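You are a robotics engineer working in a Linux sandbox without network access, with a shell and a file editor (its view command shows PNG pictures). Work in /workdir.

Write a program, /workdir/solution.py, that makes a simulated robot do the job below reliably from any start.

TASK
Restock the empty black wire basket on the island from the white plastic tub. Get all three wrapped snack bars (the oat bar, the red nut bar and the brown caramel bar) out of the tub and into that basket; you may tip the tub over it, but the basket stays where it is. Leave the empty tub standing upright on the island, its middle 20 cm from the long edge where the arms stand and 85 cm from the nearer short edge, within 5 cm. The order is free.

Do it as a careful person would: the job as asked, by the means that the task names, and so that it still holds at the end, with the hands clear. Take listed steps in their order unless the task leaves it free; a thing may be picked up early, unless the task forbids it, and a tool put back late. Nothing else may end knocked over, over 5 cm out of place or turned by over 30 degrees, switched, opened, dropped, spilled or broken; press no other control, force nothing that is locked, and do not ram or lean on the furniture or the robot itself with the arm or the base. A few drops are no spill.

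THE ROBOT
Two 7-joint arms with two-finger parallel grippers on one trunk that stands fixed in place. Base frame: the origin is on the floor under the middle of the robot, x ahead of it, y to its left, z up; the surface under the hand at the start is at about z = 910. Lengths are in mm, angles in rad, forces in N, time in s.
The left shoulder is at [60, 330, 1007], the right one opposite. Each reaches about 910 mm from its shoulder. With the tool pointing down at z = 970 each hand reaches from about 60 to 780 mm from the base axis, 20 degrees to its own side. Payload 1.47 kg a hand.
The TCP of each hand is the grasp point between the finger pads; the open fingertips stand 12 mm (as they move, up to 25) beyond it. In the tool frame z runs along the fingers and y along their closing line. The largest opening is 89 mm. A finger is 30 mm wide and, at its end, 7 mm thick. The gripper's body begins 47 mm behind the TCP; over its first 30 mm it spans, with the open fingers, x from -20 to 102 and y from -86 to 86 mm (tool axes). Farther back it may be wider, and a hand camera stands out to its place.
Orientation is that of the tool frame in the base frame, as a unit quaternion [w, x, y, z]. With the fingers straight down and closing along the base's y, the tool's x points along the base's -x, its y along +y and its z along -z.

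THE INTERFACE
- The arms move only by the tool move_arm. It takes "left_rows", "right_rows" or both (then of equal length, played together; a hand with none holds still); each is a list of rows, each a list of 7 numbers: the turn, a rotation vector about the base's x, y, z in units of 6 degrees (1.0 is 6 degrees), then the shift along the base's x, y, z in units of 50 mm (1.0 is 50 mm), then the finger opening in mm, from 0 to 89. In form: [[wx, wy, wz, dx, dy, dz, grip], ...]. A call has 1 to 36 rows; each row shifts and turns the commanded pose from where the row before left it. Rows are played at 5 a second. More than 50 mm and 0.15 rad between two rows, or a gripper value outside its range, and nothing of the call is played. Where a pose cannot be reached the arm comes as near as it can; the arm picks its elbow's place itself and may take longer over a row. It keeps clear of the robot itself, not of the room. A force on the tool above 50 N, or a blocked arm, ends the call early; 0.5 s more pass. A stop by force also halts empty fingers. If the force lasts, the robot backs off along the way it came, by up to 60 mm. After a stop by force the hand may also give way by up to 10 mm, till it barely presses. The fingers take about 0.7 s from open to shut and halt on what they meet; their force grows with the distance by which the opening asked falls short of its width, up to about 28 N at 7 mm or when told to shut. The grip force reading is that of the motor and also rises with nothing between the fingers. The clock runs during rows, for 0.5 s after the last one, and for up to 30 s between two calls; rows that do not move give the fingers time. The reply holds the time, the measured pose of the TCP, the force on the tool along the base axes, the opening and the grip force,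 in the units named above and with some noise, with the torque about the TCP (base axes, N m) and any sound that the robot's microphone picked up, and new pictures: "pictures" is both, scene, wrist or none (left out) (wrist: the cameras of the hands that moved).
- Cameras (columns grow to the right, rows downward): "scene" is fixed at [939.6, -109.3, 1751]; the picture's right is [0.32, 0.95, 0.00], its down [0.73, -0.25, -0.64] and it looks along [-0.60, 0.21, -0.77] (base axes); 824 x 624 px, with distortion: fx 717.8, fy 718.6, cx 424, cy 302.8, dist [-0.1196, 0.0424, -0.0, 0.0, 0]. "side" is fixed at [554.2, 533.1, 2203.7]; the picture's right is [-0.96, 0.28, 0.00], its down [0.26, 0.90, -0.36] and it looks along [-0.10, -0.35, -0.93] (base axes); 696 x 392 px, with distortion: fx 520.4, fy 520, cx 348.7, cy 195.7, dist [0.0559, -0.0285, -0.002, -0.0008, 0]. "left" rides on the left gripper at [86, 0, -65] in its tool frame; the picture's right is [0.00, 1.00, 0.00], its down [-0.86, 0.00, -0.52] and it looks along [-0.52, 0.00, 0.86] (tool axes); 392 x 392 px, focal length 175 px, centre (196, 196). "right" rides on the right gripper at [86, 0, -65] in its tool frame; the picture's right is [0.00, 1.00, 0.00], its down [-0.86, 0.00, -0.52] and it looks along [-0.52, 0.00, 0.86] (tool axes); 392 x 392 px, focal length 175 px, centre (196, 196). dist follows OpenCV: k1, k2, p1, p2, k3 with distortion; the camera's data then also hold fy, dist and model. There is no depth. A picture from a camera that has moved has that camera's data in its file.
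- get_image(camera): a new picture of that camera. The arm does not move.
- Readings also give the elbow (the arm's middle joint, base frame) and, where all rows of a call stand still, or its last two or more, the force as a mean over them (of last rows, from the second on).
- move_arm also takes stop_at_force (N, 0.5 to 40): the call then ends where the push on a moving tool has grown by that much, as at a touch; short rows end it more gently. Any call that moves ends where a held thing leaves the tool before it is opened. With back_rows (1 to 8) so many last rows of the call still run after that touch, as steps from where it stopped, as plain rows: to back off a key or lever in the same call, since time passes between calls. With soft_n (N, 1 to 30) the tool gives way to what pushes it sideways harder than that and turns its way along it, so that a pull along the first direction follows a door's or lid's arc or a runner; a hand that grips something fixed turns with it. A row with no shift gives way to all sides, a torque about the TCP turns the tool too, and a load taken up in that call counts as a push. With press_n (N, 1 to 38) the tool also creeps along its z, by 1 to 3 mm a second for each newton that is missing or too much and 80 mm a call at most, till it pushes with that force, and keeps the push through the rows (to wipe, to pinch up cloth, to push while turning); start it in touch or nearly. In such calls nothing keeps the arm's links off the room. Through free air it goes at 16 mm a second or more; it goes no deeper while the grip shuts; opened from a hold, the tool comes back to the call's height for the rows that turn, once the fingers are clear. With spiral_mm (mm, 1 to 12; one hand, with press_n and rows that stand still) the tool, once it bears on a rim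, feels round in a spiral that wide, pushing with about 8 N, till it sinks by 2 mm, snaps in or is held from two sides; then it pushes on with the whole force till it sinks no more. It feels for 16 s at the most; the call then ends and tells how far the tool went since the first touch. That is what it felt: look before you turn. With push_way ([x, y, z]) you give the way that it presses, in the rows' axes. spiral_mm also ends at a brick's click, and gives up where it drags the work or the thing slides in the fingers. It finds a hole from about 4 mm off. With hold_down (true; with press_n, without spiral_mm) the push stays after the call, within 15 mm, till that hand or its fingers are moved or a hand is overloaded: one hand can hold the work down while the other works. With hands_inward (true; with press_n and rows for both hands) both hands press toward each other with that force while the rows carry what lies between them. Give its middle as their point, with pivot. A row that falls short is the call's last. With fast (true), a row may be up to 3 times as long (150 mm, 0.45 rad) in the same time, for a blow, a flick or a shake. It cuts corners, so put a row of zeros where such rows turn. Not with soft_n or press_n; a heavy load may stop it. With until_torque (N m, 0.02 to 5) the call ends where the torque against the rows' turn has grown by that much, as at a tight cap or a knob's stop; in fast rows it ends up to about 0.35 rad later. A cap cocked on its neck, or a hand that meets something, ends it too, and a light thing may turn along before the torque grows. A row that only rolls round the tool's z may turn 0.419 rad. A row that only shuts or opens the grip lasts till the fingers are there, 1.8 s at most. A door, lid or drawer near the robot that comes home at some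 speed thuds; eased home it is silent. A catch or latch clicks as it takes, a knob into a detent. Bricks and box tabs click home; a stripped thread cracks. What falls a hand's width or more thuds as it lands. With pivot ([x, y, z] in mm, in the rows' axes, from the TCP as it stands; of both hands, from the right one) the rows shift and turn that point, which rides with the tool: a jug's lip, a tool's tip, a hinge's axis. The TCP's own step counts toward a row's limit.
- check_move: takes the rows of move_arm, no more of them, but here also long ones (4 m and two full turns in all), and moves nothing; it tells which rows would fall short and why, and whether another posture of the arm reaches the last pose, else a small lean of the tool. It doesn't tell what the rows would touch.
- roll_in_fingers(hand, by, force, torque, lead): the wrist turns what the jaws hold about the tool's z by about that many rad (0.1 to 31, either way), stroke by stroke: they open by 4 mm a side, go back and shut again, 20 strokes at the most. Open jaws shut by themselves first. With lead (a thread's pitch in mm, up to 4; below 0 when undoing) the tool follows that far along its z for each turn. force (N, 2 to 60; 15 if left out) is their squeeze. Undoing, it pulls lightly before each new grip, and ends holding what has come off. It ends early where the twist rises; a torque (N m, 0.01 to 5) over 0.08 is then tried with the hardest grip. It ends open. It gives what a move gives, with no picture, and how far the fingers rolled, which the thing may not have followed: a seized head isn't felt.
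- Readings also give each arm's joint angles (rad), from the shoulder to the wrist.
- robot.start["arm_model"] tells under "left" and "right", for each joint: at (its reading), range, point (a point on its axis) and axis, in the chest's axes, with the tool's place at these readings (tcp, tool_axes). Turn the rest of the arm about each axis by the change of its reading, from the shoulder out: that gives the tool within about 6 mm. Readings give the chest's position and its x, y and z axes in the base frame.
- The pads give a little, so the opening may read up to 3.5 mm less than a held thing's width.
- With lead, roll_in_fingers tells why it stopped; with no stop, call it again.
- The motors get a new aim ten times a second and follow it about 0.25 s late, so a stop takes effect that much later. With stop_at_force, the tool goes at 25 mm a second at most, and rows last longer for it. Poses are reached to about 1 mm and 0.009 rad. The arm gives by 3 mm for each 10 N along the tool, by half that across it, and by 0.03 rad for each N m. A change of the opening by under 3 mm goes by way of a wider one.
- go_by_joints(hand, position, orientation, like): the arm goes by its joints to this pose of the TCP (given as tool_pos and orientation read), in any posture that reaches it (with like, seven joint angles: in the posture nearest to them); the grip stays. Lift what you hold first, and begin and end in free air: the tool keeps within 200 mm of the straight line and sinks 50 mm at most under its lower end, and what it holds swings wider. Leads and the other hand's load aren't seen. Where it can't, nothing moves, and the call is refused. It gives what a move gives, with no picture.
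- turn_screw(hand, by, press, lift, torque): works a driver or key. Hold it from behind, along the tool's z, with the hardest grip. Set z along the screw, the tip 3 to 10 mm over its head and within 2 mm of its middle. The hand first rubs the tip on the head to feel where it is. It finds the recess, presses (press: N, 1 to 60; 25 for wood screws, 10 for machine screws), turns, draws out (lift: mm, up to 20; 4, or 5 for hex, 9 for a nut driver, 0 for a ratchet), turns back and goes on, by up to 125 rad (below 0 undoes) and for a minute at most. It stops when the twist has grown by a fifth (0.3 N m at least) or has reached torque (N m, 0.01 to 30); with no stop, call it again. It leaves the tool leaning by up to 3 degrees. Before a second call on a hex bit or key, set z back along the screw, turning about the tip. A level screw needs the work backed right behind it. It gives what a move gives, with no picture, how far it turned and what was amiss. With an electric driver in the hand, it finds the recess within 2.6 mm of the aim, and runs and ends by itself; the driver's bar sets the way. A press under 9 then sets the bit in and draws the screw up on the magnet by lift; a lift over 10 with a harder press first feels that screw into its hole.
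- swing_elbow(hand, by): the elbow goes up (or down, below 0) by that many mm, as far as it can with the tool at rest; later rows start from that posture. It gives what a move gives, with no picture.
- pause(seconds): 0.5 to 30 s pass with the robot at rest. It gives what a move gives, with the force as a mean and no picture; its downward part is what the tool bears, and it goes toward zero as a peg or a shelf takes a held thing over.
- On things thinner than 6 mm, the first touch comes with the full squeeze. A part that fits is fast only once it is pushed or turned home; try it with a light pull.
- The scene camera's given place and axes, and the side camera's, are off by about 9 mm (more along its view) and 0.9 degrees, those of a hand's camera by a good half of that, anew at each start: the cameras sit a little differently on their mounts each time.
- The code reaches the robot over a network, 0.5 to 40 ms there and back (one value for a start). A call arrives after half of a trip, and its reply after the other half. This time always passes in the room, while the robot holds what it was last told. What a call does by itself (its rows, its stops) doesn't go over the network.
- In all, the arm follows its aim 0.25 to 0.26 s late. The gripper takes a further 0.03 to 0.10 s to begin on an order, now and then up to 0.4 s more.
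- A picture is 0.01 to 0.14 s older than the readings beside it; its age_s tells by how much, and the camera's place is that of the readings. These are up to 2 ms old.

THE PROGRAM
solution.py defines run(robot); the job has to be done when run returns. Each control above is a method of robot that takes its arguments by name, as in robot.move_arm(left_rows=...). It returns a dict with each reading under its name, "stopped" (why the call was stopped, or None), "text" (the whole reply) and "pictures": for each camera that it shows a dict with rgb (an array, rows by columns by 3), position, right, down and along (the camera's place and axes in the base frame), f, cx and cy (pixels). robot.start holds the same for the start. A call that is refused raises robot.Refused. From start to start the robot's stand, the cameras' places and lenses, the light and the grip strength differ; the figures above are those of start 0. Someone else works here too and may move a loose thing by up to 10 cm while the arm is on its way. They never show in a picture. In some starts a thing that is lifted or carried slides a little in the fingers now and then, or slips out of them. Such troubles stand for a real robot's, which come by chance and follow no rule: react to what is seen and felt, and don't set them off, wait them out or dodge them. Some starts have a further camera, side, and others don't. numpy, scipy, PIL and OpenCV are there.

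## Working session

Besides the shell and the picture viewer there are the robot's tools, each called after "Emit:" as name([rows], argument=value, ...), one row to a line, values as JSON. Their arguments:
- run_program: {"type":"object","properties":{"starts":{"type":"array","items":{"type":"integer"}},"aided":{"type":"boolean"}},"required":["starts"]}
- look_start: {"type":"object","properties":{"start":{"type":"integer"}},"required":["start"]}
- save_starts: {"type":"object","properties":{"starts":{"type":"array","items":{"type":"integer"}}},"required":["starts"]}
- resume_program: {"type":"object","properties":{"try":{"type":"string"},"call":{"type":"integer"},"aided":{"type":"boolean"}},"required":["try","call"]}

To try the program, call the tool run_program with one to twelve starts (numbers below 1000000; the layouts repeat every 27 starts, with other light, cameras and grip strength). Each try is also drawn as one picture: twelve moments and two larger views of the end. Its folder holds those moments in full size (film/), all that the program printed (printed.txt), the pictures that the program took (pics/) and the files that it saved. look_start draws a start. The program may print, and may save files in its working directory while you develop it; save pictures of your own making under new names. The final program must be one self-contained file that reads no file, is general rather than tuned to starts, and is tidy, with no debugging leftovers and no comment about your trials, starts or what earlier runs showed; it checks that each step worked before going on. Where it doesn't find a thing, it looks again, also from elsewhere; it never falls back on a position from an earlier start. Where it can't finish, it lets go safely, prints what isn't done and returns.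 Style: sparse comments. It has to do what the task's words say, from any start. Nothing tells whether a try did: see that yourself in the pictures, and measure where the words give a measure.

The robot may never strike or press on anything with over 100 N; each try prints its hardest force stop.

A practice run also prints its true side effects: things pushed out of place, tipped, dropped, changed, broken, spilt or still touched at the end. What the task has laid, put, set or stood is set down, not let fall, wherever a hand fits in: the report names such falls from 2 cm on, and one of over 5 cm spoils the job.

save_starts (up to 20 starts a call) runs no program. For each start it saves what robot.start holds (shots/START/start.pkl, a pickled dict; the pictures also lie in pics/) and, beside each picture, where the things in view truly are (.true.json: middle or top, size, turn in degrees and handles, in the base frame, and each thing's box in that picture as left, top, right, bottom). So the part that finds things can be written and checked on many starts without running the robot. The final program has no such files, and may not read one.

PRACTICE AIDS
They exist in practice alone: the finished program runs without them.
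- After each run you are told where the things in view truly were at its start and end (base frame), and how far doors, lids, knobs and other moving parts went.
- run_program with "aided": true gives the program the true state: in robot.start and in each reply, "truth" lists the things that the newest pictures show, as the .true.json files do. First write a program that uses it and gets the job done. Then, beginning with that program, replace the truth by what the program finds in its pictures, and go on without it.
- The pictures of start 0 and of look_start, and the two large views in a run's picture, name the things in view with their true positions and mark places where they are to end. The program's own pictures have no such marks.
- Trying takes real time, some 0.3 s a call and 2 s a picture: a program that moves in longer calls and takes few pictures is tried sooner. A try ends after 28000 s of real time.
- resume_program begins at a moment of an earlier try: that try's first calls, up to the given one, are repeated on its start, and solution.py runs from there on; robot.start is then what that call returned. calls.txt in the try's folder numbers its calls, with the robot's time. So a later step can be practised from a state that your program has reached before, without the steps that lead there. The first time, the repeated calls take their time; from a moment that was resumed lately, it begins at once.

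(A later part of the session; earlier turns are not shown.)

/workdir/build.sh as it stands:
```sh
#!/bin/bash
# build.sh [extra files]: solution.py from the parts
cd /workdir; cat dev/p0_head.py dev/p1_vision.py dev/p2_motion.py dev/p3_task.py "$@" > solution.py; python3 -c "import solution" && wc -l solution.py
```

```bash
cd /workdir; cat dev/p2_motion.py
```

```text
# ---------------------------------------------------------------- the arm, its grips and its ways

DOWN = turn("y", 180)
AHEAD = turn("y", -25) @ turn("z", 179) @ DOWN
SHOULDER, WRIST = np.array([60.0, 330.0, 1007.0]), np.array([0, 0, -250.0])
LOW, HIGH = 38.0, 150.0


class Trouble(Exception):
    """A step did not work, so the robot has to look again."""


class NotFound(Exception):
    """A thing does not show from any lookout."""


class Arm:
    def __init__(self, robot, side):
        self.robot, self.side, self.reply, self.opening = robot, side, robot.start, 89.0

    @property
    def tool(self):
        w, x, y, z = self.reply[self.side + "_orientation"]
        pose = shift(*self.reply[self.side + "_tool_pos"])
        pose[:3, :3] = Rotation.from_quat([x, y, z, w]).as_matrix()
        return pose

    @property
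    def joints(self):
        return [float(angle) for angle in self.reply[self.side + "_joint angles"]]

    @property
    def width(self):
        return self.reply[self.side + "_gripper_width"]

    def rows(self, way, step):
        rows = []
        for a, b in zip([self.tool, *way], way):
            count = strides(a, b, step)
            row = np.r_[spin(a, b) / 6, (b - a)[:3, 3] / 50] / count
            rows += [row.tolist() + [float(self.opening)]] * count
        return rows

    def reaches(self, way):
        if max(stretch(pose) for pose in way) > 735:
            return False
        way = [way[k] for k in np.unique(np.linspace(0, len(way) - 1, 30).round().astype(int))]
        try:
            return "fall short" not in self.robot.check_move(**{self.side + "_rows": self.rows(way, 1e4)})["text"]
        except self.robot.Refused:
            return False

    def move(self, way, step=40, pictures="none", **options):
        """Follows the poses; tells whether the tool arrived."""
        rows = self.rows(way, step)
        while rows:
            now, rows = rows[:36], rows[36:]
            self.reply = self.robot.move_arm(**{self.side + "_rows": now}, **options,
                                             pictures="none" if rows else pictures)
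            if self.reply["stopped"]:
                return False
        distance, angle = gap(self.tool, way[-1])
        return distance < 10 and angle < 4

    def go(self, way, step=40, pictures="none"):
        if not self.move(way, step, pictures):
            raise Trouble(f"the {self.side} hand did not get there ({self.reply['stopped'] or 'out of reach'})")

    def go_by_joints(self, pose, like):
        x, y, z, w = Rotation.from_matrix(pose[:3, :3]).as_quat().tolist()
        self.reply = self.robot.go_by_joints(hand=self.side, position=pose[:3, 3].tolist(),
                                             orientation=[w, x, y, z], like=like)

    def lower(self, depth, force):
        """Sinks till something is touched; tells whether it was."""
        self.move([shift(0, 0, -depth) @ self.tool], 5, stop_at_force=force)
        return bool(self.reply["stopped"])

    def withdraw(self):
        back = self.tool @ shift(0, 0, -85)
        self.move([back, shift(0, 0, np.clip(TABLE + 220 - back[2, 3], 20, 70)) @ back], 30)

    def fingers(self, opening, pictures="none"):
        self.opening = opening
        self.move([self.tool] * 3, pictures=pictures)


def strides(a, b, step):
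    distance, angle = gap(a, b)
    return int(np.ceil(max(distance / step, 5 * angle / step, 1)))


def stretch(tool):
    """How far the wrist is from the left shoulder."""
    return np.linalg.norm(place(tool, WRIST) - SHOULDER)


def strain(tool):
    """How awkward a pose is for the left arm; it is out of the question from 10 on."""
    reach, angle = stretch(tool), gap(tool, AHEAD)[1]
    possible = 290 < reach < 730 and angle < 160 and place(tool, WRIST)[2] > TABLE + 125
    return max(reach - 620, 0) / 60 + (angle / 90) ** 2 + (0 if possible else 10)


def hand_points(opening):
    inner = opening / 2
    tip = 26 - 0.14 * opening
    boxes = [((-15, 15), (inner, inner + 7), (8, tip)), ((-15, 15), (inner, inner + 13), (-15, 8)),
             ((-18, 18), (inner, inner + 28), (-30, -15)), ((-20, 20), (inner, inner + 42), (-47, -30)),
             ((-20, 102), (0, 28), (-95, -47)), ((-38, 38), (0, 56), (-220, -56))]
    points = np.concatenate([grid(*(np.linspace(a, b, int((b - a) / 9) + 2) for a, b in box)) for box in boxes])
    return np.r_[points, points * [1, -1, 1]]


def clearance(points, pose, size):
    """Least distance from the points to the walls and the floor of an open box."""
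    local = place(inv(pose), points)
    height = np.clip(local[:, 2], 0, size[2])
    side = (np.abs(local[:, :2]) - size[:2] / 2).max(1) + 1.5 + (size[2] - height) * np.tan(np.radians(DRAFT))
    return min(np.hypot(side, local[:, 2] - height).min(), np.hypot(np.maximum(side, 0), local[:, 2]).min())


def outside(points, pose, size):
    """How far points lie outside the footprint of a box (negative within it)."""
    return (np.abs(place(inv(pose), points)[..., :2]) - size[:2] / 2).max(-1)


def rim_grip(wall, along=0, lean=20, flip=0, depth=27):
    """The tool's pose in the tub's frame where it pinches a wall; walls 0 and 2 are the short ones."""
    out, half = TUB[wall % 2] / 2, TUB[1 - wall % 2] / 2
    return (turn("z", 90 * wall) @ shift(out - 1.5, along * (half - 42), TUB[2]) @ turn("y", DRAFT)
            @ shift(0, 0, -depth) @ turn("z", flip - 90) @ DOWN @ turn("y", lean))


POURING_GRIP = rim_grip(2)
TUB_GRIPS = [(0.6 * abs(along) + abs(lean - 15) / 40 + (depth < 20), rim_grip(wall, along, lean, flip, depth))
             for wall, along, lean, flip, depth
             in itertools.product(range(4), (0, -1, 1), (20, 0, 40, 60, -20, -40), (0, 180), (27, 13))]
BAR_GRIPS = [(abs(along) / 40 + abs(lean - 10) / 30,
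              shift(along, 0, BAR[2] + 6) @ turn("z", flip) @ DOWN @ turn("y", lean))
             for along, lean, flip in itertools.product((0, -22, 22, -42, 42), (0, 20, -20), (0, 180))]


def levelled(pose):
    """The tub turned upright about its middle by the shortest way."""
    axis = np.cross(pose[:3, 2], [0, 0, 1])
    upright = twist(np.r_[0, 0, 0, axis / max(np.linalg.norm(axis), 1e-9) * tilt_of(pose)]) @ pose
    return standing(*middle_of(pose), yaw_of(upright))


def middle_of(tub):
    return place(tub, [0, 0, TUB[2] / 2])[:2]


def route(start, end, basket, swerve):
    """Poses of the carried tub: low over the island, high over the basket, nearer the robot by swerve."""
    aside = shift(-swerve, 0, 0)
    stops = [start, levelled(start), aside @ levelled(start), aside @ end, end]
    way = [start]
    for stop in stops[1:]:
        if strides(way[-1], stop, 5) > 1 or stop is end:
            way += list(between(way[-1], stop, strides(way[-1], stop, 19)))
    for k, pose in enumerate(way):
        outline = place(pose, TUB_OUTLINE)
        height = np.clip(HIGH - 3.5 * (outside(outline, basket, BASKET).min() - 12), LOW, HIGH)
        way[k] = shift(0, 0, TABLE + height - outline[:, 2].min()) @ pose
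    return way


def legs_of(way):
    """Cuts a way for a look at the tub: after lifting, before it passes over the basket and now and then."""
    heights = np.array([place(pose, TUB_OUTLINE)[:, 2].min() - TABLE for pose in way])
    top = int(np.argmax(heights > HIGH - 1)) + 1
    rest = np.linspace(top, len(way), int(np.ceil((len(way) - top) / 11)) + 1).round().astype(int)
    cuts = sorted({0, 1, *rest})
    return [way[a:b] for a, b in zip(cuts, cuts[1:])]


def tipped(basket, along, height, tilt):
    """The tub turned about the foot of its far wall, which is placed in the basket's frame."""
    return basket @ shift(along, 0, height) @ turn("y", tilt) @ shift(8 - TUB[0] / 2, 0, 0)


def pouring_legs(basket):
    """The lip sinks to just over the basket's floor, so that the bars slide out and do not fall."""
    legs = [[(0, HIGH, 0), (-20, 110, 30)], [(-45, 45, 60)], [(-70, 20, 85)], [(-70, 38, 100), (-70, 56, 112)],
            [(-90, 100, 112), (-90, 150, 112)], [(0, 140, 45), (0, HIGH, 0)]]
    last, poses = legs[0][0], []
    for leg in legs:
        poses.append([])
        for key in leg:
            count = int(np.ceil(max(abs(key[2] - last[2]) / 7.9, 1)))
            poses[-1] += [tipped(basket, *p) for p in np.linspace(last, key, count + 1)[1:]]
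            last = key
    return poses
```

```bash
cd /workdir; cat dev/p3_task.py
```

```text
# ---------------------------------------------------------------- what the robot knows of the island

LOOKOUTS = np.array([[470, 320, 1210], [500, 60, 1190], [430, -140, 1200]])
OTHER_LOOKOUTS = [np.array([[440, 480, 1290], [440, 250, 1310], [400, -20, 1270]]),
                  np.array([[560, 400, 1240], [400, 160, 1230], [400, -200, 1150]])]
SEEN = 0.5
STRIP = 470.0


class Island:
    def __init__(self, robot, arm):
        self.robot, self.arm = robot, arm
        self.hand_error = self.scene_error = self.posture = None
        self.corner = self.basket = self.tub = None
        self.bars, self.shaken = {}, False

    def picture(self, camera):
        pictures = self.arm.reply.get("pictures") or {}
        return (pictures if camera in pictures else self.robot.get_image(camera=camera)["pictures"])[camera]

    def hand_view(self, error=0):
        return View(self.picture("left"), self.hand_error + error, hand_hulls(self.arm.tool, self.arm.width))

    def scene_view(self, error=0, hidden=()):
        body = [grid([-42, 42], [-52, 52], [-280, -50]), grid([0, 102], [-25, 25], [-95, -47])]
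        return View(self.picture("scene"), self.scene_error + error,
                    [*hidden, *(place(self.arm.tool, part) for part in body)])

    def scan(self, lookouts):
        """Views from above the work area, and a picture of the scene with the arm out of the way."""
        self.arm.opening, shots = 89, []
        for spot in lookouts if self.arm.tool[1, 3] > lookouts[1, 1] else lookouts[::-1]:
            pose, leftmost = shift(*spot) @ AHEAD, spot[1] == lookouts[0, 1]
            if not self.arm.move([pose], pictures="both" if leftmost else "wrist"):
                self.arm.go_by_joints(pose, self.posture)
            self.posture = self.posture or self.arm.joints
            shots.append((self.picture("left"), self.arm.tool, self.arm.width))
            if leftmost:
                scene = self.picture("scene")
        if self.scene_error is None:
            fingers = [(View(picture, np.zeros(3)), FINGER_SHAPE, tool) for picture, tool, _ in shots]
            self.hand_error = camera_error(fingers, np.array([5, 5, 9.0]), 0.6)
        edges = edge_hulls(self.corner) if self.shaken else []
        views = [View(picture, self.hand_error, hand_hulls(tool, width) + edges) for picture, tool, width in shots]
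        return views, View(scene, np.zeros(3) if self.scene_error is None else self.scene_error, edges)

    def locate(self, views, scene):
        """Finds the island's corner, the basket and the tub; names the first that does not show."""
        if self.corner is None:
            corner, quality = find_standing(CORNER_SHAPES, views, (350, 620), (170, 250), range(-16, 17, 4))
            if quality < SEEN:
                return "corner of the island"
            self.corner = corner
        if self.scene_error is not None:
            views = views + [scene]
        area = place(self.corner, [260, -560, 0])[:2]
        basket, quality = find_standing(BASKET_SHAPES, views, area, (200, 480))
        if quality < (0.25 if self.shaken else SEEN):
            return "basket"
        self.basket = standing(*basket[:2, 3], yaw_of(basket) % 180)
        tub, quality = find_standing(TUB_SHAPES, views, area - [0, 80], (230, 560))
        if self.shaken:
            fallen, fit = find_tumbled(views, middle_of(self.tub))
            if fit > quality and (tilt_of(fallen) > 6 or fallen[2, 3] > TABLE + 12):
                tub, quality = fallen, fit
        if quality < SEEN:
            return "tub"
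        self.tub = tub
        if self.scene_error is None:
            known = [(TUB_SHAPES[1], tub), (BASKET_SHAPES[1], self.basket), (CORNER_SHAPES[1], self.corner)]
            self.scene_error = camera_error([(scene, *sight) for sight in known], np.full(3, 15.0), 1.5)
        return None

    def survey(self):
        """Finds everything anew, from further places where something does not show."""
        self.bars, found = {}, False
        for lookouts in [LOOKOUTS, *OTHER_LOOKOUTS]:
            views, scene = self.scan(lookouts)
            missing = self.locate(views, scene)
            if missing is None:
                self.bars, found = {**self.bars_seen(views), **self.bars}, True
                if len(self.bars) == len(BAR_HUES) or not self.tub_stands():
                    break
        if not found:
            raise NotFound(f"the {missing} was not found")
        self.shaken = not self.tub_stands()

    def bars_seen(self, views):
        return find_bars(views, self.corner, (12, -FROM_SHORT_EDGE - 250), (STRIP, -12))

    def confirm_tub(self):
        """Fits the tub again from close by; tells whether it is still there."""
        views = [self.hand_view(), self.scene_view()]
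        if self.tub_stands():
            yaws = yaw_of(self.tub) + np.arange(-80, 90, 10)
            tub, quality = find_standing(TUB_SHAPES, views, self.tub[:2, 3], (112, 112), yaws)
            tub = refine(TUB_SHAPES[1], views[:1], tub, FLAT * [3, 3, 0, 0, 0, 1.5])
        else:
            tub = refine(TUMBLED_SHAPES[1], views, self.tub, np.array([4, 4, 4, 2, 2, 2.0]))
            quality = TUMBLED_SHAPES[1].quality(views, tub)
        distance, angle = gap(tub, self.tub)
        if quality < 0.35 or distance > 20 or angle > 12:
            return False
        self.tub = tub
        return True

    def basket_moved(self):
        view = self.scene_view(hidden=[place(self.tub, TUB_OUTLINE * 1.05)])
        yaws = yaw_of(self.basket) + np.arange(-30, 31, 10)
        basket, quality = find_standing(BASKET_SHAPES, [view], self.basket[:2, 3], (112, 112), yaws)
        better = quality > max(BASKET_SHAPES[1].quality([view], self.basket) + 0.15, SEEN)
        if better and gap(basket, self.basket)[0] > 15:
            self.basket = basket
            return True
        return False

    def tub_stands(self):
        on_island = tilt_of(self.tub) < 6 and self.tub[2, 3] < TABLE + 12
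        return on_island and outside(self.tub[:3, 3], self.basket, BASKET) > 0

    def goal(self):
        return place(self.corner, [FROM_LONG_EDGE, -FROM_SHORT_EDGE, 0])[:2]

    def tub_at_goal(self):
        return self.tub_stands() and np.linalg.norm(self.tub[:2, 3] - self.goal()) < 25

    def bars_in(self, pose, size):
        return [name for name, bar in self.bars.items() if outside(bar[:3, 3], pose, size) < 0]

    def stray_bars(self):
        housed = self.bars_in(self.tub, TUB) + self.bars_in(self.basket, BASKET)
        return [name for name in self.bars if name not in housed]

    def has_room(self, tool, opening, bars=()):
        """Whether the hand keeps clear of the island, what stands at its back, the tub, the basket and these bars."""
        points = place(tool, hand_points(opening))
        low = points[points[:, 2] < TABLE + BAR[2] + 4]
        return (points[:, 2].min() > TABLE + 2 and place(inv(self.corner), points)[:, 0].max() < STRIP + 20
                and clearance(points, self.tub, TUB) > 5 and clearance(points, self.basket, BASKET) > 5
                and all((outside(low, bar, BAR) > 3).all() for bar in bars))

    def stands_at(self, spots, bars):
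        """Poses for the tub at these spots that keep clear of the basket and of these bars."""
        poses = [standing(*spot, yaw) for spot in spots for yaw in range(0, 360, 15)]
        return [pose for pose in poses if outside(place(pose, TUB_OUTLINE), self.basket, BASKET).min() > 30
                and all(outside(bar[:3, 3], pose, TUB) > 65 for bar in bars)]


# ---------------------------------------------------------------- the job

class Job:
    def __init__(self, robot):
        self.robot, self.arm = robot, Arm(robot, "left")
        self.island = Island(robot, self.arm)
        self.grip = self.first_grip = self.view_errors = None
        self.strays, self.poured = [], False

    def goal_poses(self):
        return self.island.stands_at([self.island.goal()], self.strays)

    def resting_poses(self):
        """Poses beside the basket with a short wall handy for pouring."""
        corner = self.island.corner
        along = place(inv(corner), self.island.basket[:3, 3])[1]
        spots = [place(corner, [x, along - y, 0])[:2] for x in (190, 270) for y in (290, 370, 450, 530)]
        return [pose for pose in self.island.stands_at(spots, self.strays) if abs(wrap(yaw_of(pose) - 60, 180)) < 35]

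    def approach(self, tool):
        hover = tool @ shift(0, 0, -80)
        above = hover.copy()
        above[2, 3] = max(hover[2, 3], place(self.island.tub, TUB_OUTLINE)[:, 2].max() + 50, TABLE + 135)
        return [above, hover]

    def choose_grip(self, grips, targets):
        """The easiest grip on the tub that has room, is in reach and suits one of the targets."""
        tub, options = self.island.tub, []
        for cost, grip in grips:
            cost += strain(tub @ grip)
            if cost < 10 and targets:
                options.append((cost + min(strain(target @ grip) for target in targets), grip))
        lifted, tries = route(tub, tub, self.island.basket, 0)[0], 0
        for cost, grip in sorted(options, key=lambda option: option[0]):
            if cost >= 10 or tries > 25:
                break
            opening = next((w for w in (50, 32, 20) if self.island.has_room(tub @ grip, w)), None)
            if opening:
                tries += 1
                if self.arm.reaches(self.approach(tub @ grip) + [tub @ grip, lifted @ grip]):
                    return grip, opening
        return None

    def take(self, grip, opening):
        """Pinches the tub's wall, and sets both cameras to what they see of the held tub."""
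        arm, island = self.arm, self.island
        arm.opening = opening
        arm.go(self.approach(island.tub @ grip), pictures="both")
        if not island.confirm_tub():
            raise Trouble("the tub is not where it was")
        tool = island.tub @ grip
        arm.move([tool @ shift(0, 0, -65), tool], 15, stop_at_force=6)
        if gap(arm.tool, tool)[0] > 15:
            island.shaken = True
            raise Trouble("the fingers did not get over the tub's wall")
        arm.fingers(0, "both")
        if not 1.2 < arm.width < 8:
            arm.fingers(opening)
            raise Trouble("the fingers did not shut on the tub's wall")
        self.grip = self.first_grip = shift(*place(inv(arm.tool), tool[:3, 3]) * [1, 0, 1]) @ inv(grip)
        island.tub = arm.tool @ self.grip
        self.view_errors = (camera_error([(island.hand_view(), RIM_SHAPE, island.tub)], np.array([2, 2, 3.0]), 0.7),
                            camera_error([(island.scene_view(), HELD_SHAPE, island.tub)], np.array([8, 8, 5.0]), 1.5))

    def check_held(self):
        self.island.tub = self.arm.tool @ self.grip
        if self.arm.width < 1.2:
            self.grip, self.island.shaken = None, True
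            raise Trouble("the tub slipped out of the fingers")

    def convey(self, leg):
        """Carries the tub through these poses, then sees how it sits in the fingers."""
        arm, island = self.arm, self.island
        arrived = arm.move([pose @ inv(self.grip) for pose in leg], 20, "both")
        self.check_held()
        near, far = island.hand_view(self.view_errors[0]), island.scene_view(self.view_errors[1])
        self.grip = track_held(near, far, arm.tool, self.grip)
        island.tub = arm.tool @ self.grip
        if not arrived:
            raise Trouble(f"the tub did not get there ({arm.reply['stopped'] or 'out of reach'})")

    def plan(self, targets, onward=()):
        """The legs of a way that the arm can carry the tub along, to the easiest of the targets."""
        tub, hold = self.island.tub, inv(self.grip)
        ranked = sorted(targets, key=lambda target: strain(target @ hold) + gap(target, tub)[1] / 200)
        for target, swerve in itertools.product(ranked[:6], (0, 35, 70)):
            way = route(tub, target, self.island.basket, swerve)
            if self.arm.reaches([pose @ hold for pose in [*way, *onward]]):
                legs = legs_of(way)
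                return legs[1:] if len(legs) > 1 and gap(way[0], tub)[0] < 10 else legs
        return None

    def put(self, *choices):
        """Stands the held tub at the first choice of targets that is in reach."""
        legs = next(filter(None, map(self.plan, choices)), None)
        if legs is None:
            raise Trouble("no place for the tub is in reach")
        for leg in legs:
            self.convey(leg)
        tub, end = self.island.tub, legs[-1][-1]
        if np.linalg.norm(tub[:2, 3] - end[:2, 3]) > 12 or tilt_of(tub) > 6:
            self.convey([end])
        self.set_down()

    def set_down(self):
        def height():
            return place(self.island.tub, TUB_OUTLINE)[:, 2].min() - TABLE
        for force in (3, 5, 8):
            touched = self.arm.lower(max(height(), 0) + 25, force)
            self.check_held()
            if touched and height() < 15:
                break
        self.island.shaken = not self.island.tub_stands()
        self.arm.fingers(45)
        self.grip = None
        self.arm.withdraw()

    def move_tub(self, targets=()):
        resting = self.resting_poses()
        choice = self.choose_grip(TUB_GRIPS, targets) or self.choose_grip(TUB_GRIPS, resting)
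        if choice is None:
            raise Trouble("the tub cannot be gripped where it is")
        self.take(*choice)
        self.put(targets, resting)

    def bring_over_basket(self):
        island, legs = self.island, []
        for _ in range(12):
            legs = legs or self.plan([tipped(island.basket, 0, HIGH, 0)],
                                     [leg[-1] for leg in pouring_legs(island.basket)])
            if legs is None:
                break
            self.convey(legs.pop(0))
            if gap(inv(self.grip), inv(self.first_grip))[0] > 18:
                raise Trouble("the tub slid in the fingers")
            if island.basket_moved():
                legs = []
            elif not legs:
                return
        raise Trouble("the tub cannot be brought over the basket")

    def pour(self):
        island = self.island
        island.tub = min(island.tub, island.tub @ turn("z", 180), key=lambda tub: strain(tub @ POURING_GRIP))
        choice = self.choose_grip([(0, POURING_GRIP)], [tipped(island.basket, 0, HIGH, 0)])
        if choice is None:
            self.move_tub()
            return
        self.take(*choice)
        self.bring_over_basket()
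        for leg in pouring_legs(island.basket):
            self.convey(leg)
            self.poured = self.poured or tilt_of(island.tub) > 105
        self.put(self.goal_poses(), self.resting_poses())

    def bar_grip(self, name):
        """A grip on a bar that lies on the island, with its opening and the tool's pose in the basket."""
        island, bar = self.island, self.island.bars[name]
        others = [other for other in island.bars.values() if other is not bar]
        beds = [island.basket @ twist([x, y, 5, 0, 0, yaw]) for yaw in range(0, 360, 90)
                for x, y in ([(0, -45), (0, 0), (0, 45)] if yaw % 180 == 0 else [(-60, 0), (0, 0), (60, 0)])]
        spine = grid(range(-60, 61, 20), [0], [0])
        crowding = [sum((outside(place(bed, spine), other, BAR) < 22).any() for other in others) for bed in beds]
        for _, grip in sorted(BAR_GRIPS, key=lambda option: option[0] + strain(bar @ option[1])):
            opening = next((w for w in (62, 48) if island.has_room(bar @ grip, w, others)), None)
            if opening is None or strain(bar @ grip) >= 10:
                continue
            order = np.argsort([2 * count + strain(bed @ grip) for count, bed in zip(crowding, beds)])
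            laid = next((beds[k] @ grip for k in order if island.has_room(beds[k] @ grip, 48)), None)
            way = [bar @ grip, shift(0, 0, HIGH - 15) @ bar @ grip]
            if laid is not None and self.arm.reaches(way + [shift(0, 0, HIGH - 20) @ laid, laid]):
                return grip, opening, laid
        return None

    def fetch_bar(self):
        """Lays a bar that has fallen on the island into the basket."""
        arm, island = self.arm, self.island
        choices = ((name, self.bar_grip(name)) for name in island.stray_bars())
        name, choice = next((pair for pair in choices if pair[1]), (None, None))
        if choice is None:
            self.part_bars()
            return
        (grip, arm.opening, laid), bar = choice, island.bars[name]
        arm.go(self.approach(bar @ grip), pictures="wrist")
        seen = island.bars_seen([island.hand_view()]).get(name)
        if seen is None or gap(seen, bar)[0] > 25:
            raise Trouble(f"the {name} is not where it was")
        tool = standing(*seen[:2, 3], yaw_of(bar) + wrap(yaw_of(seen) - yaw_of(bar), 180)) @ grip
        arm.move([tool @ shift(0, 0, -50), tool], 15, stop_at_force=6)
        for width in (BAR[1] - 6, BAR[2] - 6) if gap(arm.tool, tool)[0] < 10 else ():
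            arm.fingers(width)
            if arm.width > width + 1.5:
                break
        else:
            raise Trouble(f"the fingers did not shut on the {name}")
        if arm.move([shift(0, 0, HIGH - 15) @ arm.tool, shift(0, 0, HIGH - 20) @ laid], 25):
            arm.move([shift(0, 0, 55) @ laid], 20)
        if arm.width > width + 1.5:
            arm.lower(arm.tool[2, 3] - TABLE - BAR[2], 3)
        arm.fingers(48)
        arm.withdraw()

    def part_bars(self):
        """Pushes one of some bars that lie too close for the fingers out of their row."""
        island, options = self.island, []
        for name, way, (_, grip) in itertools.product(island.stray_bars(), (-1, 1), BAR_GRIPS[:6]):
            bar = island.bars[name]
            start, end, nose = (bar @ shift(way * x, 0, 3) @ grip for x in (-88, -15, 115))
            others = [other for other in island.bars.values() if other is not bar]
            if all(island.has_room(tool, 0, others) for tool in (start, end, nose)):
                options.append((strain(start) + strain(nose), start, end))
        for cost, start, end in sorted(options, key=lambda option: option[0]):
            if cost < 10 and self.arm.reaches(self.approach(start) + [start, end]):
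                self.arm.opening = 0
                self.arm.go(self.approach(start))
                if self.arm.move([start], 15, stop_at_force=5):
                    self.arm.move([end], 10, stop_at_force=8)
                self.arm.withdraw()
                return
        raise Trouble("the bars on the island cannot be gripped")

    def recover(self):
        """Stands a tub that is still held on the island, and gets the hand clear."""
        steps = [lambda: self.put(self.resting_poses(), self.goal_poses()), self.set_down]
        for step in steps:
            if self.grip is not None:
                try:
                    step()
                except (Trouble, self.robot.Refused) as trouble:
                    print(trouble)
        if self.arm.tool[2, 3] < TABLE + 180 or self.arm.opening < 89 and self.island.shaken:
            self.arm.withdraw()

    def next_step(self):
        island = self.island
        self.strays = [island.bars[name] for name in island.stray_bars()] if island.tub_stands() else []
        if not island.tub_stands():
            return lambda: self.move_tub(self.goal_poses() if self.poured else ())
        if island.bars_in(island.tub, TUB) or not self.poured and len(island.bars) < len(BAR_HUES):
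            return self.pour
        if self.strays:
            return self.fetch_bar
        if not island.tub_at_goal():
            return lambda: self.move_tub(self.goal_poses())
        return None

    def undone(self):
        island = self.island
        done = island.bars_in(island.basket, BASKET) if island.tub_stands() else []
        left = [f"the {name} is not seen in the basket" for name in BAR_HUES if name not in done]
        return left + ([] if island.tub_at_goal() else ["the tub does not stand at its place"])

    def work(self, rounds=12):
        Arm(self.robot, "right").move([shift(270, -480, 1260) @ DOWN])
        self.arm.move([shift(380, 250, 1240) @ turn("z", 90) @ DOWN])
        undone = ["the job could not be checked"]
        for left in range(rounds, -1, -1):
            try:
                self.island.survey()
                undone, step = self.undone(), self.next_step()
                if step is None or left == 0:
                    break
                step()
            except NotFound as trouble:
                return [str(trouble), *undone]
            except (Trouble, self.robot.Refused) as trouble:
                print(trouble)
                self.recover()
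        return undone


def run(robot):
    undone = Job(robot).work()
    print("Not done: " + "; ".join(undone) if undone else "The bars are in the basket and the tub stands at its place.")
```

```bash
cd /workdir; cat dev/debug.py dev/inject.py /tmp/plan.py dev/util.py dev/t12.py dev/t13.py dev/brief.sh; ls runs/013_start54 runs/013_start54/pics | head -60
```

```text
# ======== practice harness (not part of the solution)
import pickle as _pk, time as _tm, traceback as _tb
_LOG = open('log.txt', 'w'); _REC = []; _STATE = []
def _log(*a): print(*a, file=_LOG, flush=True)
def _p(T): return 'None' if T is None else f"({T[0,3]:.0f},{T[1,3]:.0f},{T[2,3]:.0f} y{yaw_of(T):.0f} t{tilt_of(T):.0f})"
def _wrap(cls, name, after):
    f = getattr(cls, name)
    def g(self, *a, **k):
        t = _tm.process_time()
        try: r = f(self, *a, **k)
        except Exception as e:
            _log('!!', name, repr(e)); raise
        if cls is not Arm: _STATE.append((name, len(_REC) - 1, {k: v for k, v in {**getattr(self, 'island', self).__dict__, **self.__dict__}.items() if k not in ('robot', 'arm', 'island')}))
        _log(name, after(self, r, a, k), f'cpu{_tm.process_time()-t:.1f}'); return r
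    setattr(cls, name, g)
def _tr(r): return [(t['name'][:3], [int(v) for v in t['centre']], int(t['yaw']), t['tilt']) for t in r.get('truth', []) if 'centre' in t and t['name'] in ('white tub', 'snack bar', 'cookie basket')] or ''
def _mv(s, r, a, k):
    _REC.append(s.reply); q = s.reply
    return f"#{len(_REC)-1} t={q['time']} {s.side} {_p(s.tool)} want {_p(a[0][-1])} ok={r} w={s.width} F={q[s.side+'_ft_force']} q={np.round(q[s.side+'_joint angles'],1).tolist()} stop={q['stopped']} {[v for kk,v in q.items() if 'sound' in kk] or ''} {_tr(q)}"
_wrap(Arm, 'move', _mv)
_wrap(Arm, 'reaches', lambda s, r, a, k: f"{r} {len(a[0])} end {_p(a[0][-1])} stretch {max(stretch(p) for p in a[0]):.0f}")
_wrap(Island, 'survey', lambda s, r, a, k: f"corner {_p(s.corner)} basket {_p(s.basket)} tub {_p(s.tub)} goal {s.goal().round()} bars {[n[:3]+_p(b) for n,b in s.bars.items()]} errs {s.hand_error.round(1)} {s.scene_error.round()}")
_wrap(Job, 'convey', lambda s, r, a, k: f"tub {_p(s.island.tub)} slid {(place(s.grip,[0,0,42])-place(s.first_grip,[0,0,42])).round()} {gap(s.grip,s.first_grip)[1]:.0f}deg")
_wrap(Job, 'choose_grip', lambda s, r, a, k: r and f"{_p(r[0])} {r[1]}")
for _n in ('take', 'set_down', 'fetch_bar', 'part_bars'): _wrap(Job, _n, lambda s, r, a, k: f"{r} tub {_p(s.island.tub)}")
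for _n in ('basket_moved', 'locate', 'confirm_tub'): _wrap(Island, _n, lambda s, r, a, k: f"{r} tub {_p(s.tub)}")
_wrap(Arm, 'go_by_joints', lambda s, r, a, k: (_REC.append(s.reply), _p(s.tool), s.joints)[1:])
def _fwrap(name):
    f = globals()[name]
    def g(*a, **k):
        r = f(*a, **k); _log('  ', name, _p(r[0]), f'q={r[1]:.2f}'); return r
    globals()[name] = g
for _n in ('find_standing', 'find_tumbled'): _fwrap(_n)
_run = run
def run(robot):
    try:
        _setup(robot) if '_setup' in globals() else None
        _run(robot)
    except Exception: _log(_tb.format_exc()); raise
    finally:
        out = []
        for r in _REC:
            r = dict(r); r['pictures'] = {c: {**p, 'rgb': cv2.imencode('.png', np.asarray(p['rgb']))[1]} for c, p in (r.get('pictures') or {}).items()}; out.append(r)
        _pk.dump((out, _STATE), open('log.pkl', 'wb'))

import os as _os, re as _re
def _setup(robot):
    m = _re.search(r'start(\d+)', _os.getcwd()); at = _PLAN.get(int(m.group(1))) if m else None
    if not at: return
    def drop(self, back=0):
        self.arm.fingers(50)
        if back: self.arm.move([self.arm.tool @ shift(0, 0, -back)], 30)
        self.arm.fingers(50); self.arm.fingers(0, 'both'); _log('INJECTED', at)
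        self.check_held()
    count = [0]; f = Job.convey; done = [False]
    if at[0] == 'leg':
        def convey(self, leg):
            count[0] += 1
            if count[0] == int(at[1]):
                n = max(1, int(round(len(leg) * ((at[1] % 1) or 1))))
                self.arm.move([p @ inv(self.grip) for p in leg[:n]], 20); drop(self, 55)
            return f(self, leg)
        Job.convey = convey
    if at[0] in ('pose', 'spill', 'stand'):
        g = Job.bring_over_basket
        def bring(self):
            if done[0]: return g(self)
            done[0] = True; B = self.island.basket
            if at[0] == 'stand':
                self.put([standing(B[0, 3] + at[1], B[1, 3] + at[2], at[3])]); _log('INJECTED', at); raise Trouble('injected move')
            if at[0] == 'spill':
                P = shift(at[1], at[2], -5) @ B; self.convey([shift(0, 0, 40) @ self.island.tub, tipped(P, 0, 60, 0)])
                for leg in pouring_legs(P)[1:at[3]]: self.convey(leg)
                self.convey([tipped(P, -90, 100, 112), tipped(P, -20, 90, 45), tipped(P, 0, 90, 0)]); _log('INJECTED', at)
                self.poured = True; self.strays = [P @ shift(40, y, 0) for y in (-40, 0, 40)]
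                self.put(self.goal_poses(), self.resting_poses()); raise Trouble('injected spill')
            g(self)
            for leg in pouring_legs(B)[:at[1]]: self.convey(leg)
            T = self.island.tub; c = shift(*place(T, [0, 0, 42]))
            self.arm.move([c @ twist(at[2]) @ inv(c) @ T @ inv(self.grip)], 20); drop(self, 55)
        Job.bring_over_basket = bring
    if at[0] == 'wrong':
        h = Job.next_step
        def step(self):
            r = h(self)
            if not done[0]:
                done[0] = True; setattr(self.island, at[1], shift(at[2], at[3], 0) @ getattr(self.island, at[1])); _log('INJECTED', at)
            return r
        Job.next_step = step
_PLAN = {54: ('leg',7), 55: ('leg',6), 56: ('spill',-40,-270,4), 57: ('wrong','basket',-40,60), 58: ('wrong','tub',-50,-50), 59: ('stand',60,-350,100)}
import pickle,sys,time,json,glob
for f in sorted(glob.glob('/workdir/dev/p[0-9]_*.py')): exec(compile(open(f).read(),f,'exec'))
np.set_printoptions(precision=2,suppress=True,linewidth=200)
def toolpose(r,h):
    q=r[h+'_orientation']; T=np.eye(4); T[:3,:3]=Rotation.from_quat([q[1],q[2],q[3],q[0]]).as_matrix(); T[:3,3]=r[h+'_tool_pos']; return T
def mkview(r,c,e=(0,0,0),hide=True):
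    return View(r['pictures'][c], e, hand_hulls(toolpose(r,c), r[c+'_gripper_width'])) if hide and c in('left','right') else View(r['pictures'][c],e)
def truth(r,name):
    t=[t for t in r['truth'] if t['name']==name and 'centre' in t]; return t[0] if t else None
def draw(view,items,S=2,mask=True):
    im=view.rgb[...,::-1].copy()
    if mask: im[...,0]+= (1-view.free)*60
    im=cv2.resize(np.clip(im,0,255).astype(np.uint8),None,fx=S,fy=S,interpolation=cv2.INTER_CUBIC)
    for shape,pose in items:
        u,v,_=view.project(place(pose,shape.points)); w=shape.weights(place(inv(pose),view.eye)[None])[0]
        for a,b,c in zip(u,v,w):
            if c>0 and abs(a)<3000 and abs(b)<3000: cv2.circle(im,(int((a+.5)*S),int((b+.5)*S)),1,(0,255,0) if c>.7 else (255,255,0),-1)
    return im
def tile(ims,cols,name):
    h=max(i.shape[0] for i in ims); w=max(i.shape[1] for i in ims); W=np.zeros((h*((len(ims)+cols-1)//cols),w*cols,3),np.uint8)
    for k,i in enumerate(ims): W[k//cols*h:k//cols*h+i.shape[0],k%cols*w:k%cols*w+i.shape[1]]=i
    cv2.imwrite(name,W)
def load(d):
    L,S=pickle.load(open(d+'/log.pkl','rb'))
    for r in L:
        for p in r['pictures'].values(): p['rgb']=cv2.imdecode(p['rgb'],-1)
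    return L,S
exec(open('/workdir/dev/util.py').read())
d=sys.argv[1]; n=int(sys.argv[2])
L,S=load(d)
name,i,st=[s for s in S if s[0]=='survey'][n]
views=[mkview(r,'left',st['hand_error']) for r in L[i-2:i+1]]+[mkview([r for r in L[i-2:i+1] if 'scene' in r['pictures']][0],'scene',st['scene_error'])]
ims=[draw(v,[(TUB_SHAPES[1],st['tub'])],S=2) for v in views]; ims[3]=cv2.resize(ims[3],(1035,784))[:,200:984]
tile(ims,2,'/tmp/a.png')
exec(open('/workdir/dev/util.py').read())
def cases(pats):
    for d in sorted(sum([glob.glob(p) for p in pats],[])):
        L,S=load(d); prev=None
        for k,(name,i,st) in enumerate(S):
            if name=='locate':
                tr=[truth(r,'white tub') for r in L[i-2:i+1]]; tr=[t for t in tr if t]
                if tr and (tr[0]['tilt']>5 or abs(tr[0]['centre'][2]-952)>3) and prev is not None:
                    yield d,L,i,st,tr[0],prev
            if name=='convey': prev=st['tub']
def views_of(L,i,st,edges=True):
    C=st['corner']; hid=[place(C,grid([-7,7],[y,y-150],[0])) for y in range(0,-1200,-150)]+[place(C,grid([x,x+150],[-7,7],[0])) for x in range(0,600,150)] if edges else []
    vs=[View(r['pictures']['left'],st['hand_error'],hand_hulls(toolpose(r,'left'),89)+hid) for r in L[i-2:i+1]]
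    return vs+[View([r for r in L[i-2:i+1] if 'scene' in r['pictures']][0]['pictures']['scene'],st['scene_error'],hid)]
if __name__=='__main__':
  for d,L,i,st,tr,prev in cases(['runs/011*','runs/012*']):
    for CHANCE in (.15,.3):
      for edges in (False,True):
        TUB_SHAPES=TUMBLED_SHAPES;lit=CHANCE
        vs=views_of(L,i,st,edges); t0=time.time()
        p,q=find_tumbled(vs,middle_of(prev))
        a=np.radians(tr['tilt']); T=twist([0,0,0,0,0,90])@turn('y',tr['tilt']*(1 if tr['centre'][1]>st['basket'][1,3]-130 else -1)); T=shift(*(tr['centre']-place(T,[0,0,42.5])))@T
        T=refine(TUB_SHAPES[1],vs,T,np.array([3,3,3,2,2,2.]))
        print(d[-2:],lit,edges,'err',np.linalg.norm(place(p,[0,0,42.5])-tr['centre']).round(),round(tilt_of(p)-tr['tilt']),f"q {q:.2f} s {TUB_SHAPES[1].score(vs,p[None],1.2)[0]:.2f} coarse {TUB_SHAPES[0].score(vs,p[None],8)[0]:.2f} | true q {TUB_SHAPES[1].quality(vs,T):.2f} s {TUB_SHAPES[1].score(vs,T[None],1.2)[0]:.2f} coarse {TUB_SHAPES[0].score(vs,T[None],8)[0]:.2f}",round(time.time()-t0))
#!/bin/bash
# brief.sh DIR : events after the first trouble
python3 - "$@" <<'PY'
import sys,re
for d in sys.argv[1:]:
    print('==',d); L=open(d+'/log.txt').read().split('\n'); on=False; last=''
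    for l in L:
        if l.startswith('move'):
            m=re.findall(r"\('(whi|coo)', (\[[^]]*\]), (-?\d+), (\d+)\)",l)
            if m: last=' '.join(f"{a}{b.replace(' ','')}y{c}t{e}" for a,b,c,e in m)
            if 'ok=False' in l and on and 'stop=stopped' not in l: print('   ',l[:110])
        if l.startswith('!!') or l.startswith('INJ'): on=True; print(l[:120],'TRUE',last)
        elif on and l.startswith('survey'): print(re.sub(r'corner \S+ \S+ \S+ |goal \[[^]]*\]| errs.*','',l)[:220],'TRUE',last)
        elif on and re.match(r'choose_grip|   find_tumb|take|Traceback|\w*Error',l): print(l[:110])
PY
runs/013_start54:
calls.txt
film
film.png
log.pkl
log.txt
pics
printed.txt
solution.py

runs/013_start54/pics:
000_left.json
000_left.png
000_right.json
000_right.png
000_scene.json
000_scene.png
000_side.json
000_side.png
004_left.json
004_left.png
004_scene.json
004_scene.png
005_left.json
005_left.png
006_left.json
006_left.png
009_left.json
009_left.png
009_scene.json
009_scene.png
011_left.json
011_left.png
011_scene.json
011_scene.png
013_left.json
013_left.png
013_scene.json
013_scene.png
014_left.json
014_left.png
014_scene.json
014_scene.png
015_left.json
015_left.png
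015_scene.json
015_scene.png
016_left.json
016_left.png
016_scene.json
016_scene.png
017_left.json
017_left.png
017_scene.json
017_scene.png
018_left.json
018_left.png
018_scene.json
018_scene.png
024_left.json
```

```bash
cd /workdir; ./build.sh; grep -c "truth\|_PLAN\|open(" solution.py
```

```text
1030 solution.py
0
```

Emit:
run_program(starts=[100,101,102,103])

```text
start 100: the program ran to its end; ended at 106 s after 40 calls; force stops 0; side effects: none; picture: runs/014_start100/film.png
truly, at the start (base frame, mm): snack bar middle [586.0, -4.0, 924.0], turned 92.0 degrees; cookie basket top [600.0, 300.0, 915.0], turned 90.0 degrees; snack bar middle [618.0, 45.0, 924.0], turned 92.0 degrees; snack bar middle [551.0, 20.0, 924.0], turned 90.0 degrees; white tub middle [599.0, 20.0, 952.0], turned 90.0 degrees; island snack end top [560.0, -800.0, 910.0], turned 90.0 degrees; cookie basket middle [600.0, 300.0, 955.0], turned 90.0 degrees
truly, at the end (base frame, mm): snack bar middle [585.0, 341.0, 925.0], turned -91.0 degrees; cookie basket top [600.0, 300.0, 915.0], turned 90.0 degrees; snack bar middle [624.0, 338.0, 925.0], turned -92.0 degrees; snack bar middle [542.0, 337.0, 925.0], turned -89.0 degrees; white tub middle [568.0, -208.0, 952.0], turned 0.0 degrees; island snack end top [560.0, -800.0, 910.0], turned 90.0 degrees; cookie basket middle [600.0, 300.0, 955.0], turned 90.0 degrees
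the tub slipped out of the fingers
The bars are in the basket and the tub stands at its place.

start 101: the program ran to its end; ended at 76 s after 29 calls; force stops 0; side effects: none; picture: runs/014_start101/film.png
truly, at the start (base frame, mm): snack bar middle [586.0, -55.0, 924.0], turned 92.0 degrees; cookie basket top [600.0, 250.0, 915.0], turned 90.0 degrees; snack bar middle [618.0, -5.0, 924.0], turned 92.0 degrees; snack bar middle [551.0, -30.0, 924.0], turned 90.0 degrees; white tub middle [599.0, -30.0, 952.0], turned 90.0 degrees; island snack end top [560.0, -850.0, 910.0], turned 90.0 degrees; cookie basket middle [600.0, 250.0, 955.0], turned 90.0 degrees
truly, at the end (base frame, mm): snack bar middle [584.0, 292.0, 925.0], turned -92.0 degrees; cookie basket top [600.0, 250.0, 915.0], turned 90.0 degrees; snack bar middle [622.0, 285.0, 925.0], turned -92.0 degrees; snack bar middle [545.0, 292.0, 925.0], turned -92.0 degrees; white tub middle [565.0, -260.0, 952.0], turned 16.0 degrees; island snack end top [560.0, -850.0, 910.0], turned 90.0 degrees; cookie basket middle [600.0, 250.0, 955.0], turned 90.0 degrees
The bars are in the basket and the tub stands at its place.

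start 102: the program ran to its end; ended at 78 s after 29 calls; force stops 0; side effects: none; picture: runs/014_start102/film.png
truly, at the start (base frame, mm): snack bar middle [586.0, -5.0, 924.0], turned 92.0 degrees; cookie basket top [600.0, 300.0, 915.0], turned 90.0 degrees; snack bar middle [618.0, 45.0, 924.0], turned 92.0 degrees; snack bar middle [551.0, 20.0, 924.0], turned 90.0 degrees; white tub middle [599.0, 20.0, 952.0], turned 90.0 degrees; cookie basket middle [600.0, 300.0, 955.0], turned 90.0 degrees
truly, at the end (base frame, mm): snack bar middle [587.0, 343.0, 925.0], turned -90.0 degrees; cookie basket top [600.0, 300.0, 915.0], turned 90.0 degrees; snack bar middle [622.0, 341.0, 925.0], turned -91.0 degrees; snack bar middle [539.0, 344.0, 925.0], turned -87.0 degrees; white tub middle [568.0, -207.0, 952.0], turned 15.0 degrees; island snack end top [560.0, -800.0, 910.0], turned 90.0 degrees; cookie basket middle [600.0, 300.0, 955.0], turned 90.0 degrees
The bars are in the basket and the tub stands at its place.

start 103: the program ran to its end; ended at 78 s after 29 calls; force stops 0; side effects: none; picture: runs/014_start103/film.png
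truly, at the start (base frame, mm): snack bar middle [586.0, -4.0, 924.0], turned 92.0 degrees; cookie basket top [600.0, 300.0, 915.0], turned 90.0 degrees; snack bar middle [618.0, 45.0, 924.0], turned 92.0 degrees; snack bar middle [551.0, 20.0, 924.0], turned 90.0 degrees; white tub middle [599.0, 20.0, 952.0], turned 90.0 degrees; cookie basket middle [600.0, 300.0, 955.0], turned 90.0 degrees
truly, at the end (base frame, mm): snack bar middle [583.0, 340.0, 925.0], turned -90.0 degrees; cookie basket top [600.0, 300.0, 915.0], turned 90.0 degrees; snack bar middle [619.0, 335.0, 925.0], turned -90.0 degrees; snack bar middle [548.0, 340.0, 925.0], turned -90.0 degrees; white tub middle [566.0, -213.0, 952.0], turned 15.0 degrees; island snack end top [560.0, -800.0, 910.0], turned 90.0 degrees; cookie basket middle [600.0, 300.0, 955.0], turned 90.0 degrees
The bars are in the basket and the tub stands at its place.
```

View /workdir/runs/014_start100/film.png

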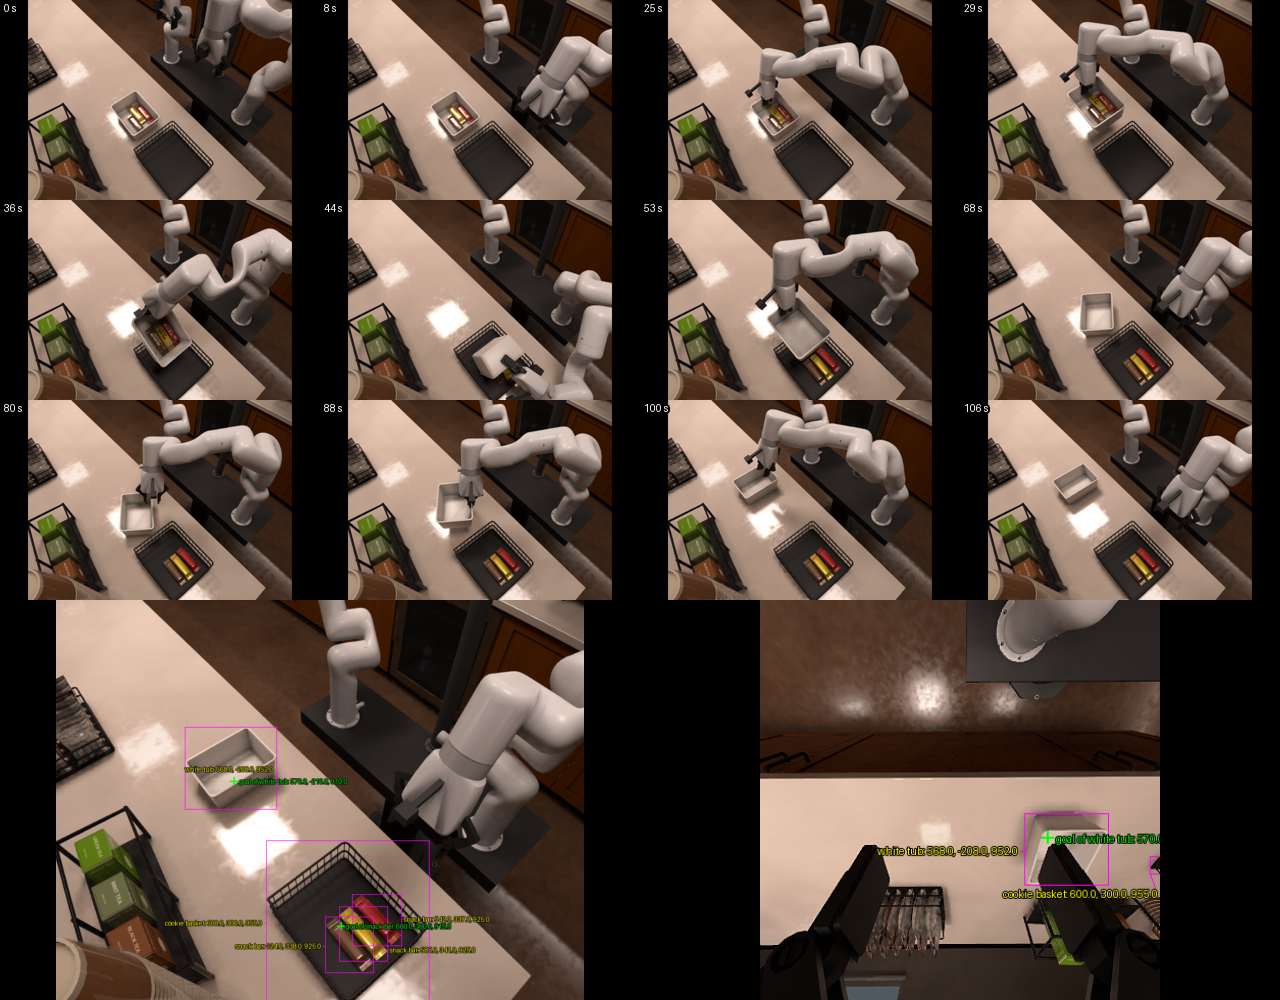

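```bash
cd /workdir; cat runs/014_start100/calls.txt | cut -c1-200; cat runs/013_start54/printed.txt | head; dev/brief.sh runs/013_start54 | head -20;  dev/brief.sh runs/013_start55 | head -20; dev/brief.sh runs/013_start56 | head -8
```

```text
1 2.6 s move_arm
2 5.6 s move_arm
3 8.5 s move_arm
4 10.4 s move_arm
5 12.2 s move_arm
6 17.0 s check_move
7 18.9 s move_arm
8 23.2 s move_arm
9 24.9 s move_arm
10 25.9 s check_move
11 26.8 s move_arm
12 29.4 s move_arm
13 33.0 s move_arm
14 36.0 s move_arm
15 38.7 s move_arm
16 41.3 s move_arm
17 44.0 s move_arm
18 46.3 s move_arm
19 53.2 s move_arm
20 53.6 s check_move
21 56.4 s move_arm
22 60.8 s move_arm
23 62.3 s move_arm
24 64.0 s move_arm
25 65.8 s move_arm
26 67.7 s move_arm
27 77.0 s check_move
28 79.5 s move_arm
29 83.9 s move_arm
30 85.4 s move_arm
31 86.6 s check_move
32 88.1 s move_arm
33 91.2 s move_arm
34 93.7 s move_arm
35 96.7 s move_arm
36 98.2 s move_arm
37 99.9 s move_arm
38 101.3 s move_arm
39 103.2 s move_arm
40 105.9 s move_arm
the tub slipped out of the fingers
the tub cannot be gripped where it is
the tub cannot be gripped where it is
the tub cannot be gripped where it is
the tub cannot be gripped where it is
the tub cannot be gripped where it is
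the tub cannot be gripped where it is
the tub cannot be gripped where it is
the tub cannot be gripped where it is
the tub cannot be gripped where it is
== runs/013_start54
INJECTED ('leg', 7) TRUE whi[543,255,1011]y90t85 coo[550,300,955]y90t0
   find_tumbled (538,531,940 y0 t105) q=0.65
survey basket (545,298,910 y91 t0) tub (538,531,940 y0 t105)  bars ['red(485,352,910 y90 t0)', 'bro(570,339,910 y90 t0)', 'oat(525,357,910 y90 t0)'] TRUE whi[543,255,1011]y90t85
choose_grip None cpu0.0
choose_grip None cpu0.1
   find_tumbled (537,529,938 y0 t103) q=0.66
survey basket (546,298,910 y91 t0) tub (537,529,938 y0 t103)  bars ['red(485,352,910 y90 t0)', 'bro(570,339,910 y90 t0)', 'oat(525,352,910 y90 t0)'] TRUE whi[543,255,1011]y90t85 coo[550,300,955]y90t0
choose_grip None cpu0.0
choose_grip None cpu0.2
   find_tumbled (536,529,936 y1 t103) q=0.64
survey basket (546,298,910 y91 t0) tub (536,529,936 y1 t103)  bars ['red(485,352,910 y90 t0)', 'bro(570,339,910 y90 t0)', 'oat(525,357,910 y90 t0)'] TRUE whi[543,255,1011]y90t85
choose_grip None cpu0.0
choose_grip None cpu0.2
   find_tumbled (538,530,941 y0 t105) q=0.65
survey basket (545,298,910 y91 t0) tub (538,530,941 y0 t105)  bars ['red(485,352,910 y90 t0)', 'bro(570,339,910 y90 t0)', 'oat(525,354,910 y90 t0)'] TRUE whi[543,255,1011]y90t85 coo[550,300,955]y90t0
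choose_grip None cpu0.0
choose_grip None cpu0.1
   find_tumbled (548,524,933 y-1 t99) q=0.60
survey basket (545,298,910 y91 t0) tub (548,524,933 y-1 t99)  bars ['red(485,352,910 y90 t0)', 'bro(567,339,910 y90 t0)', 'oat(525,357,910 y90 t0)'] TRUE whi[543,255,1011]y90t85
== runs/013_start55
INJECTED ('leg', 6) TRUE whi[595,238,997]y69t29 coo[600,251,955]y90t0
!! survey NotFound('the basket was not found') TRUE whi[595,238,997]y69t29
== runs/013_start56
INJECTED ('spill', -40, -270, 4) TRUE whi[563,-58,1025]y90t2
survey basket (602,303,910 y90 t0) tub (574,-200,910 y14 t0)  bars ['red(511,82,910 y90 t0)', 'bro(583,77,910 y90 t0)', 'oat(545,100,910 y96 t0)'] TRUE whi[573,-204,952]y15t0 coo[600,300,955]y90t0
!! part_bars Trouble('the bars on the island cannot be gripped') TRUE whi[573,-204,952]y15t0 coo[600,300,955]y90t0
!! fetch_bar Trouble('the bars on the island cannot be gripped') TRUE whi[573,-204,952]y15t0 coo[600,300,955]y90t0
survey basket (601,303,910 y90 t0) tub (573,-200,910 y14 t0)  bars ['red(511,82,910 y90 t0)', 'bro(583,77,910 y90 t0)', 'oat(545,100,910 y96 t0)'] TRUE whi[573,-204,952]y15t0
!! part_bars Trouble('the bars on the island cannot be gripped') TRUE whi[573,-204,952]y15t0
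!! fetch_bar Trouble('the bars on the island cannot be gripped') TRUE whi[573,-204,952]y15t0
```

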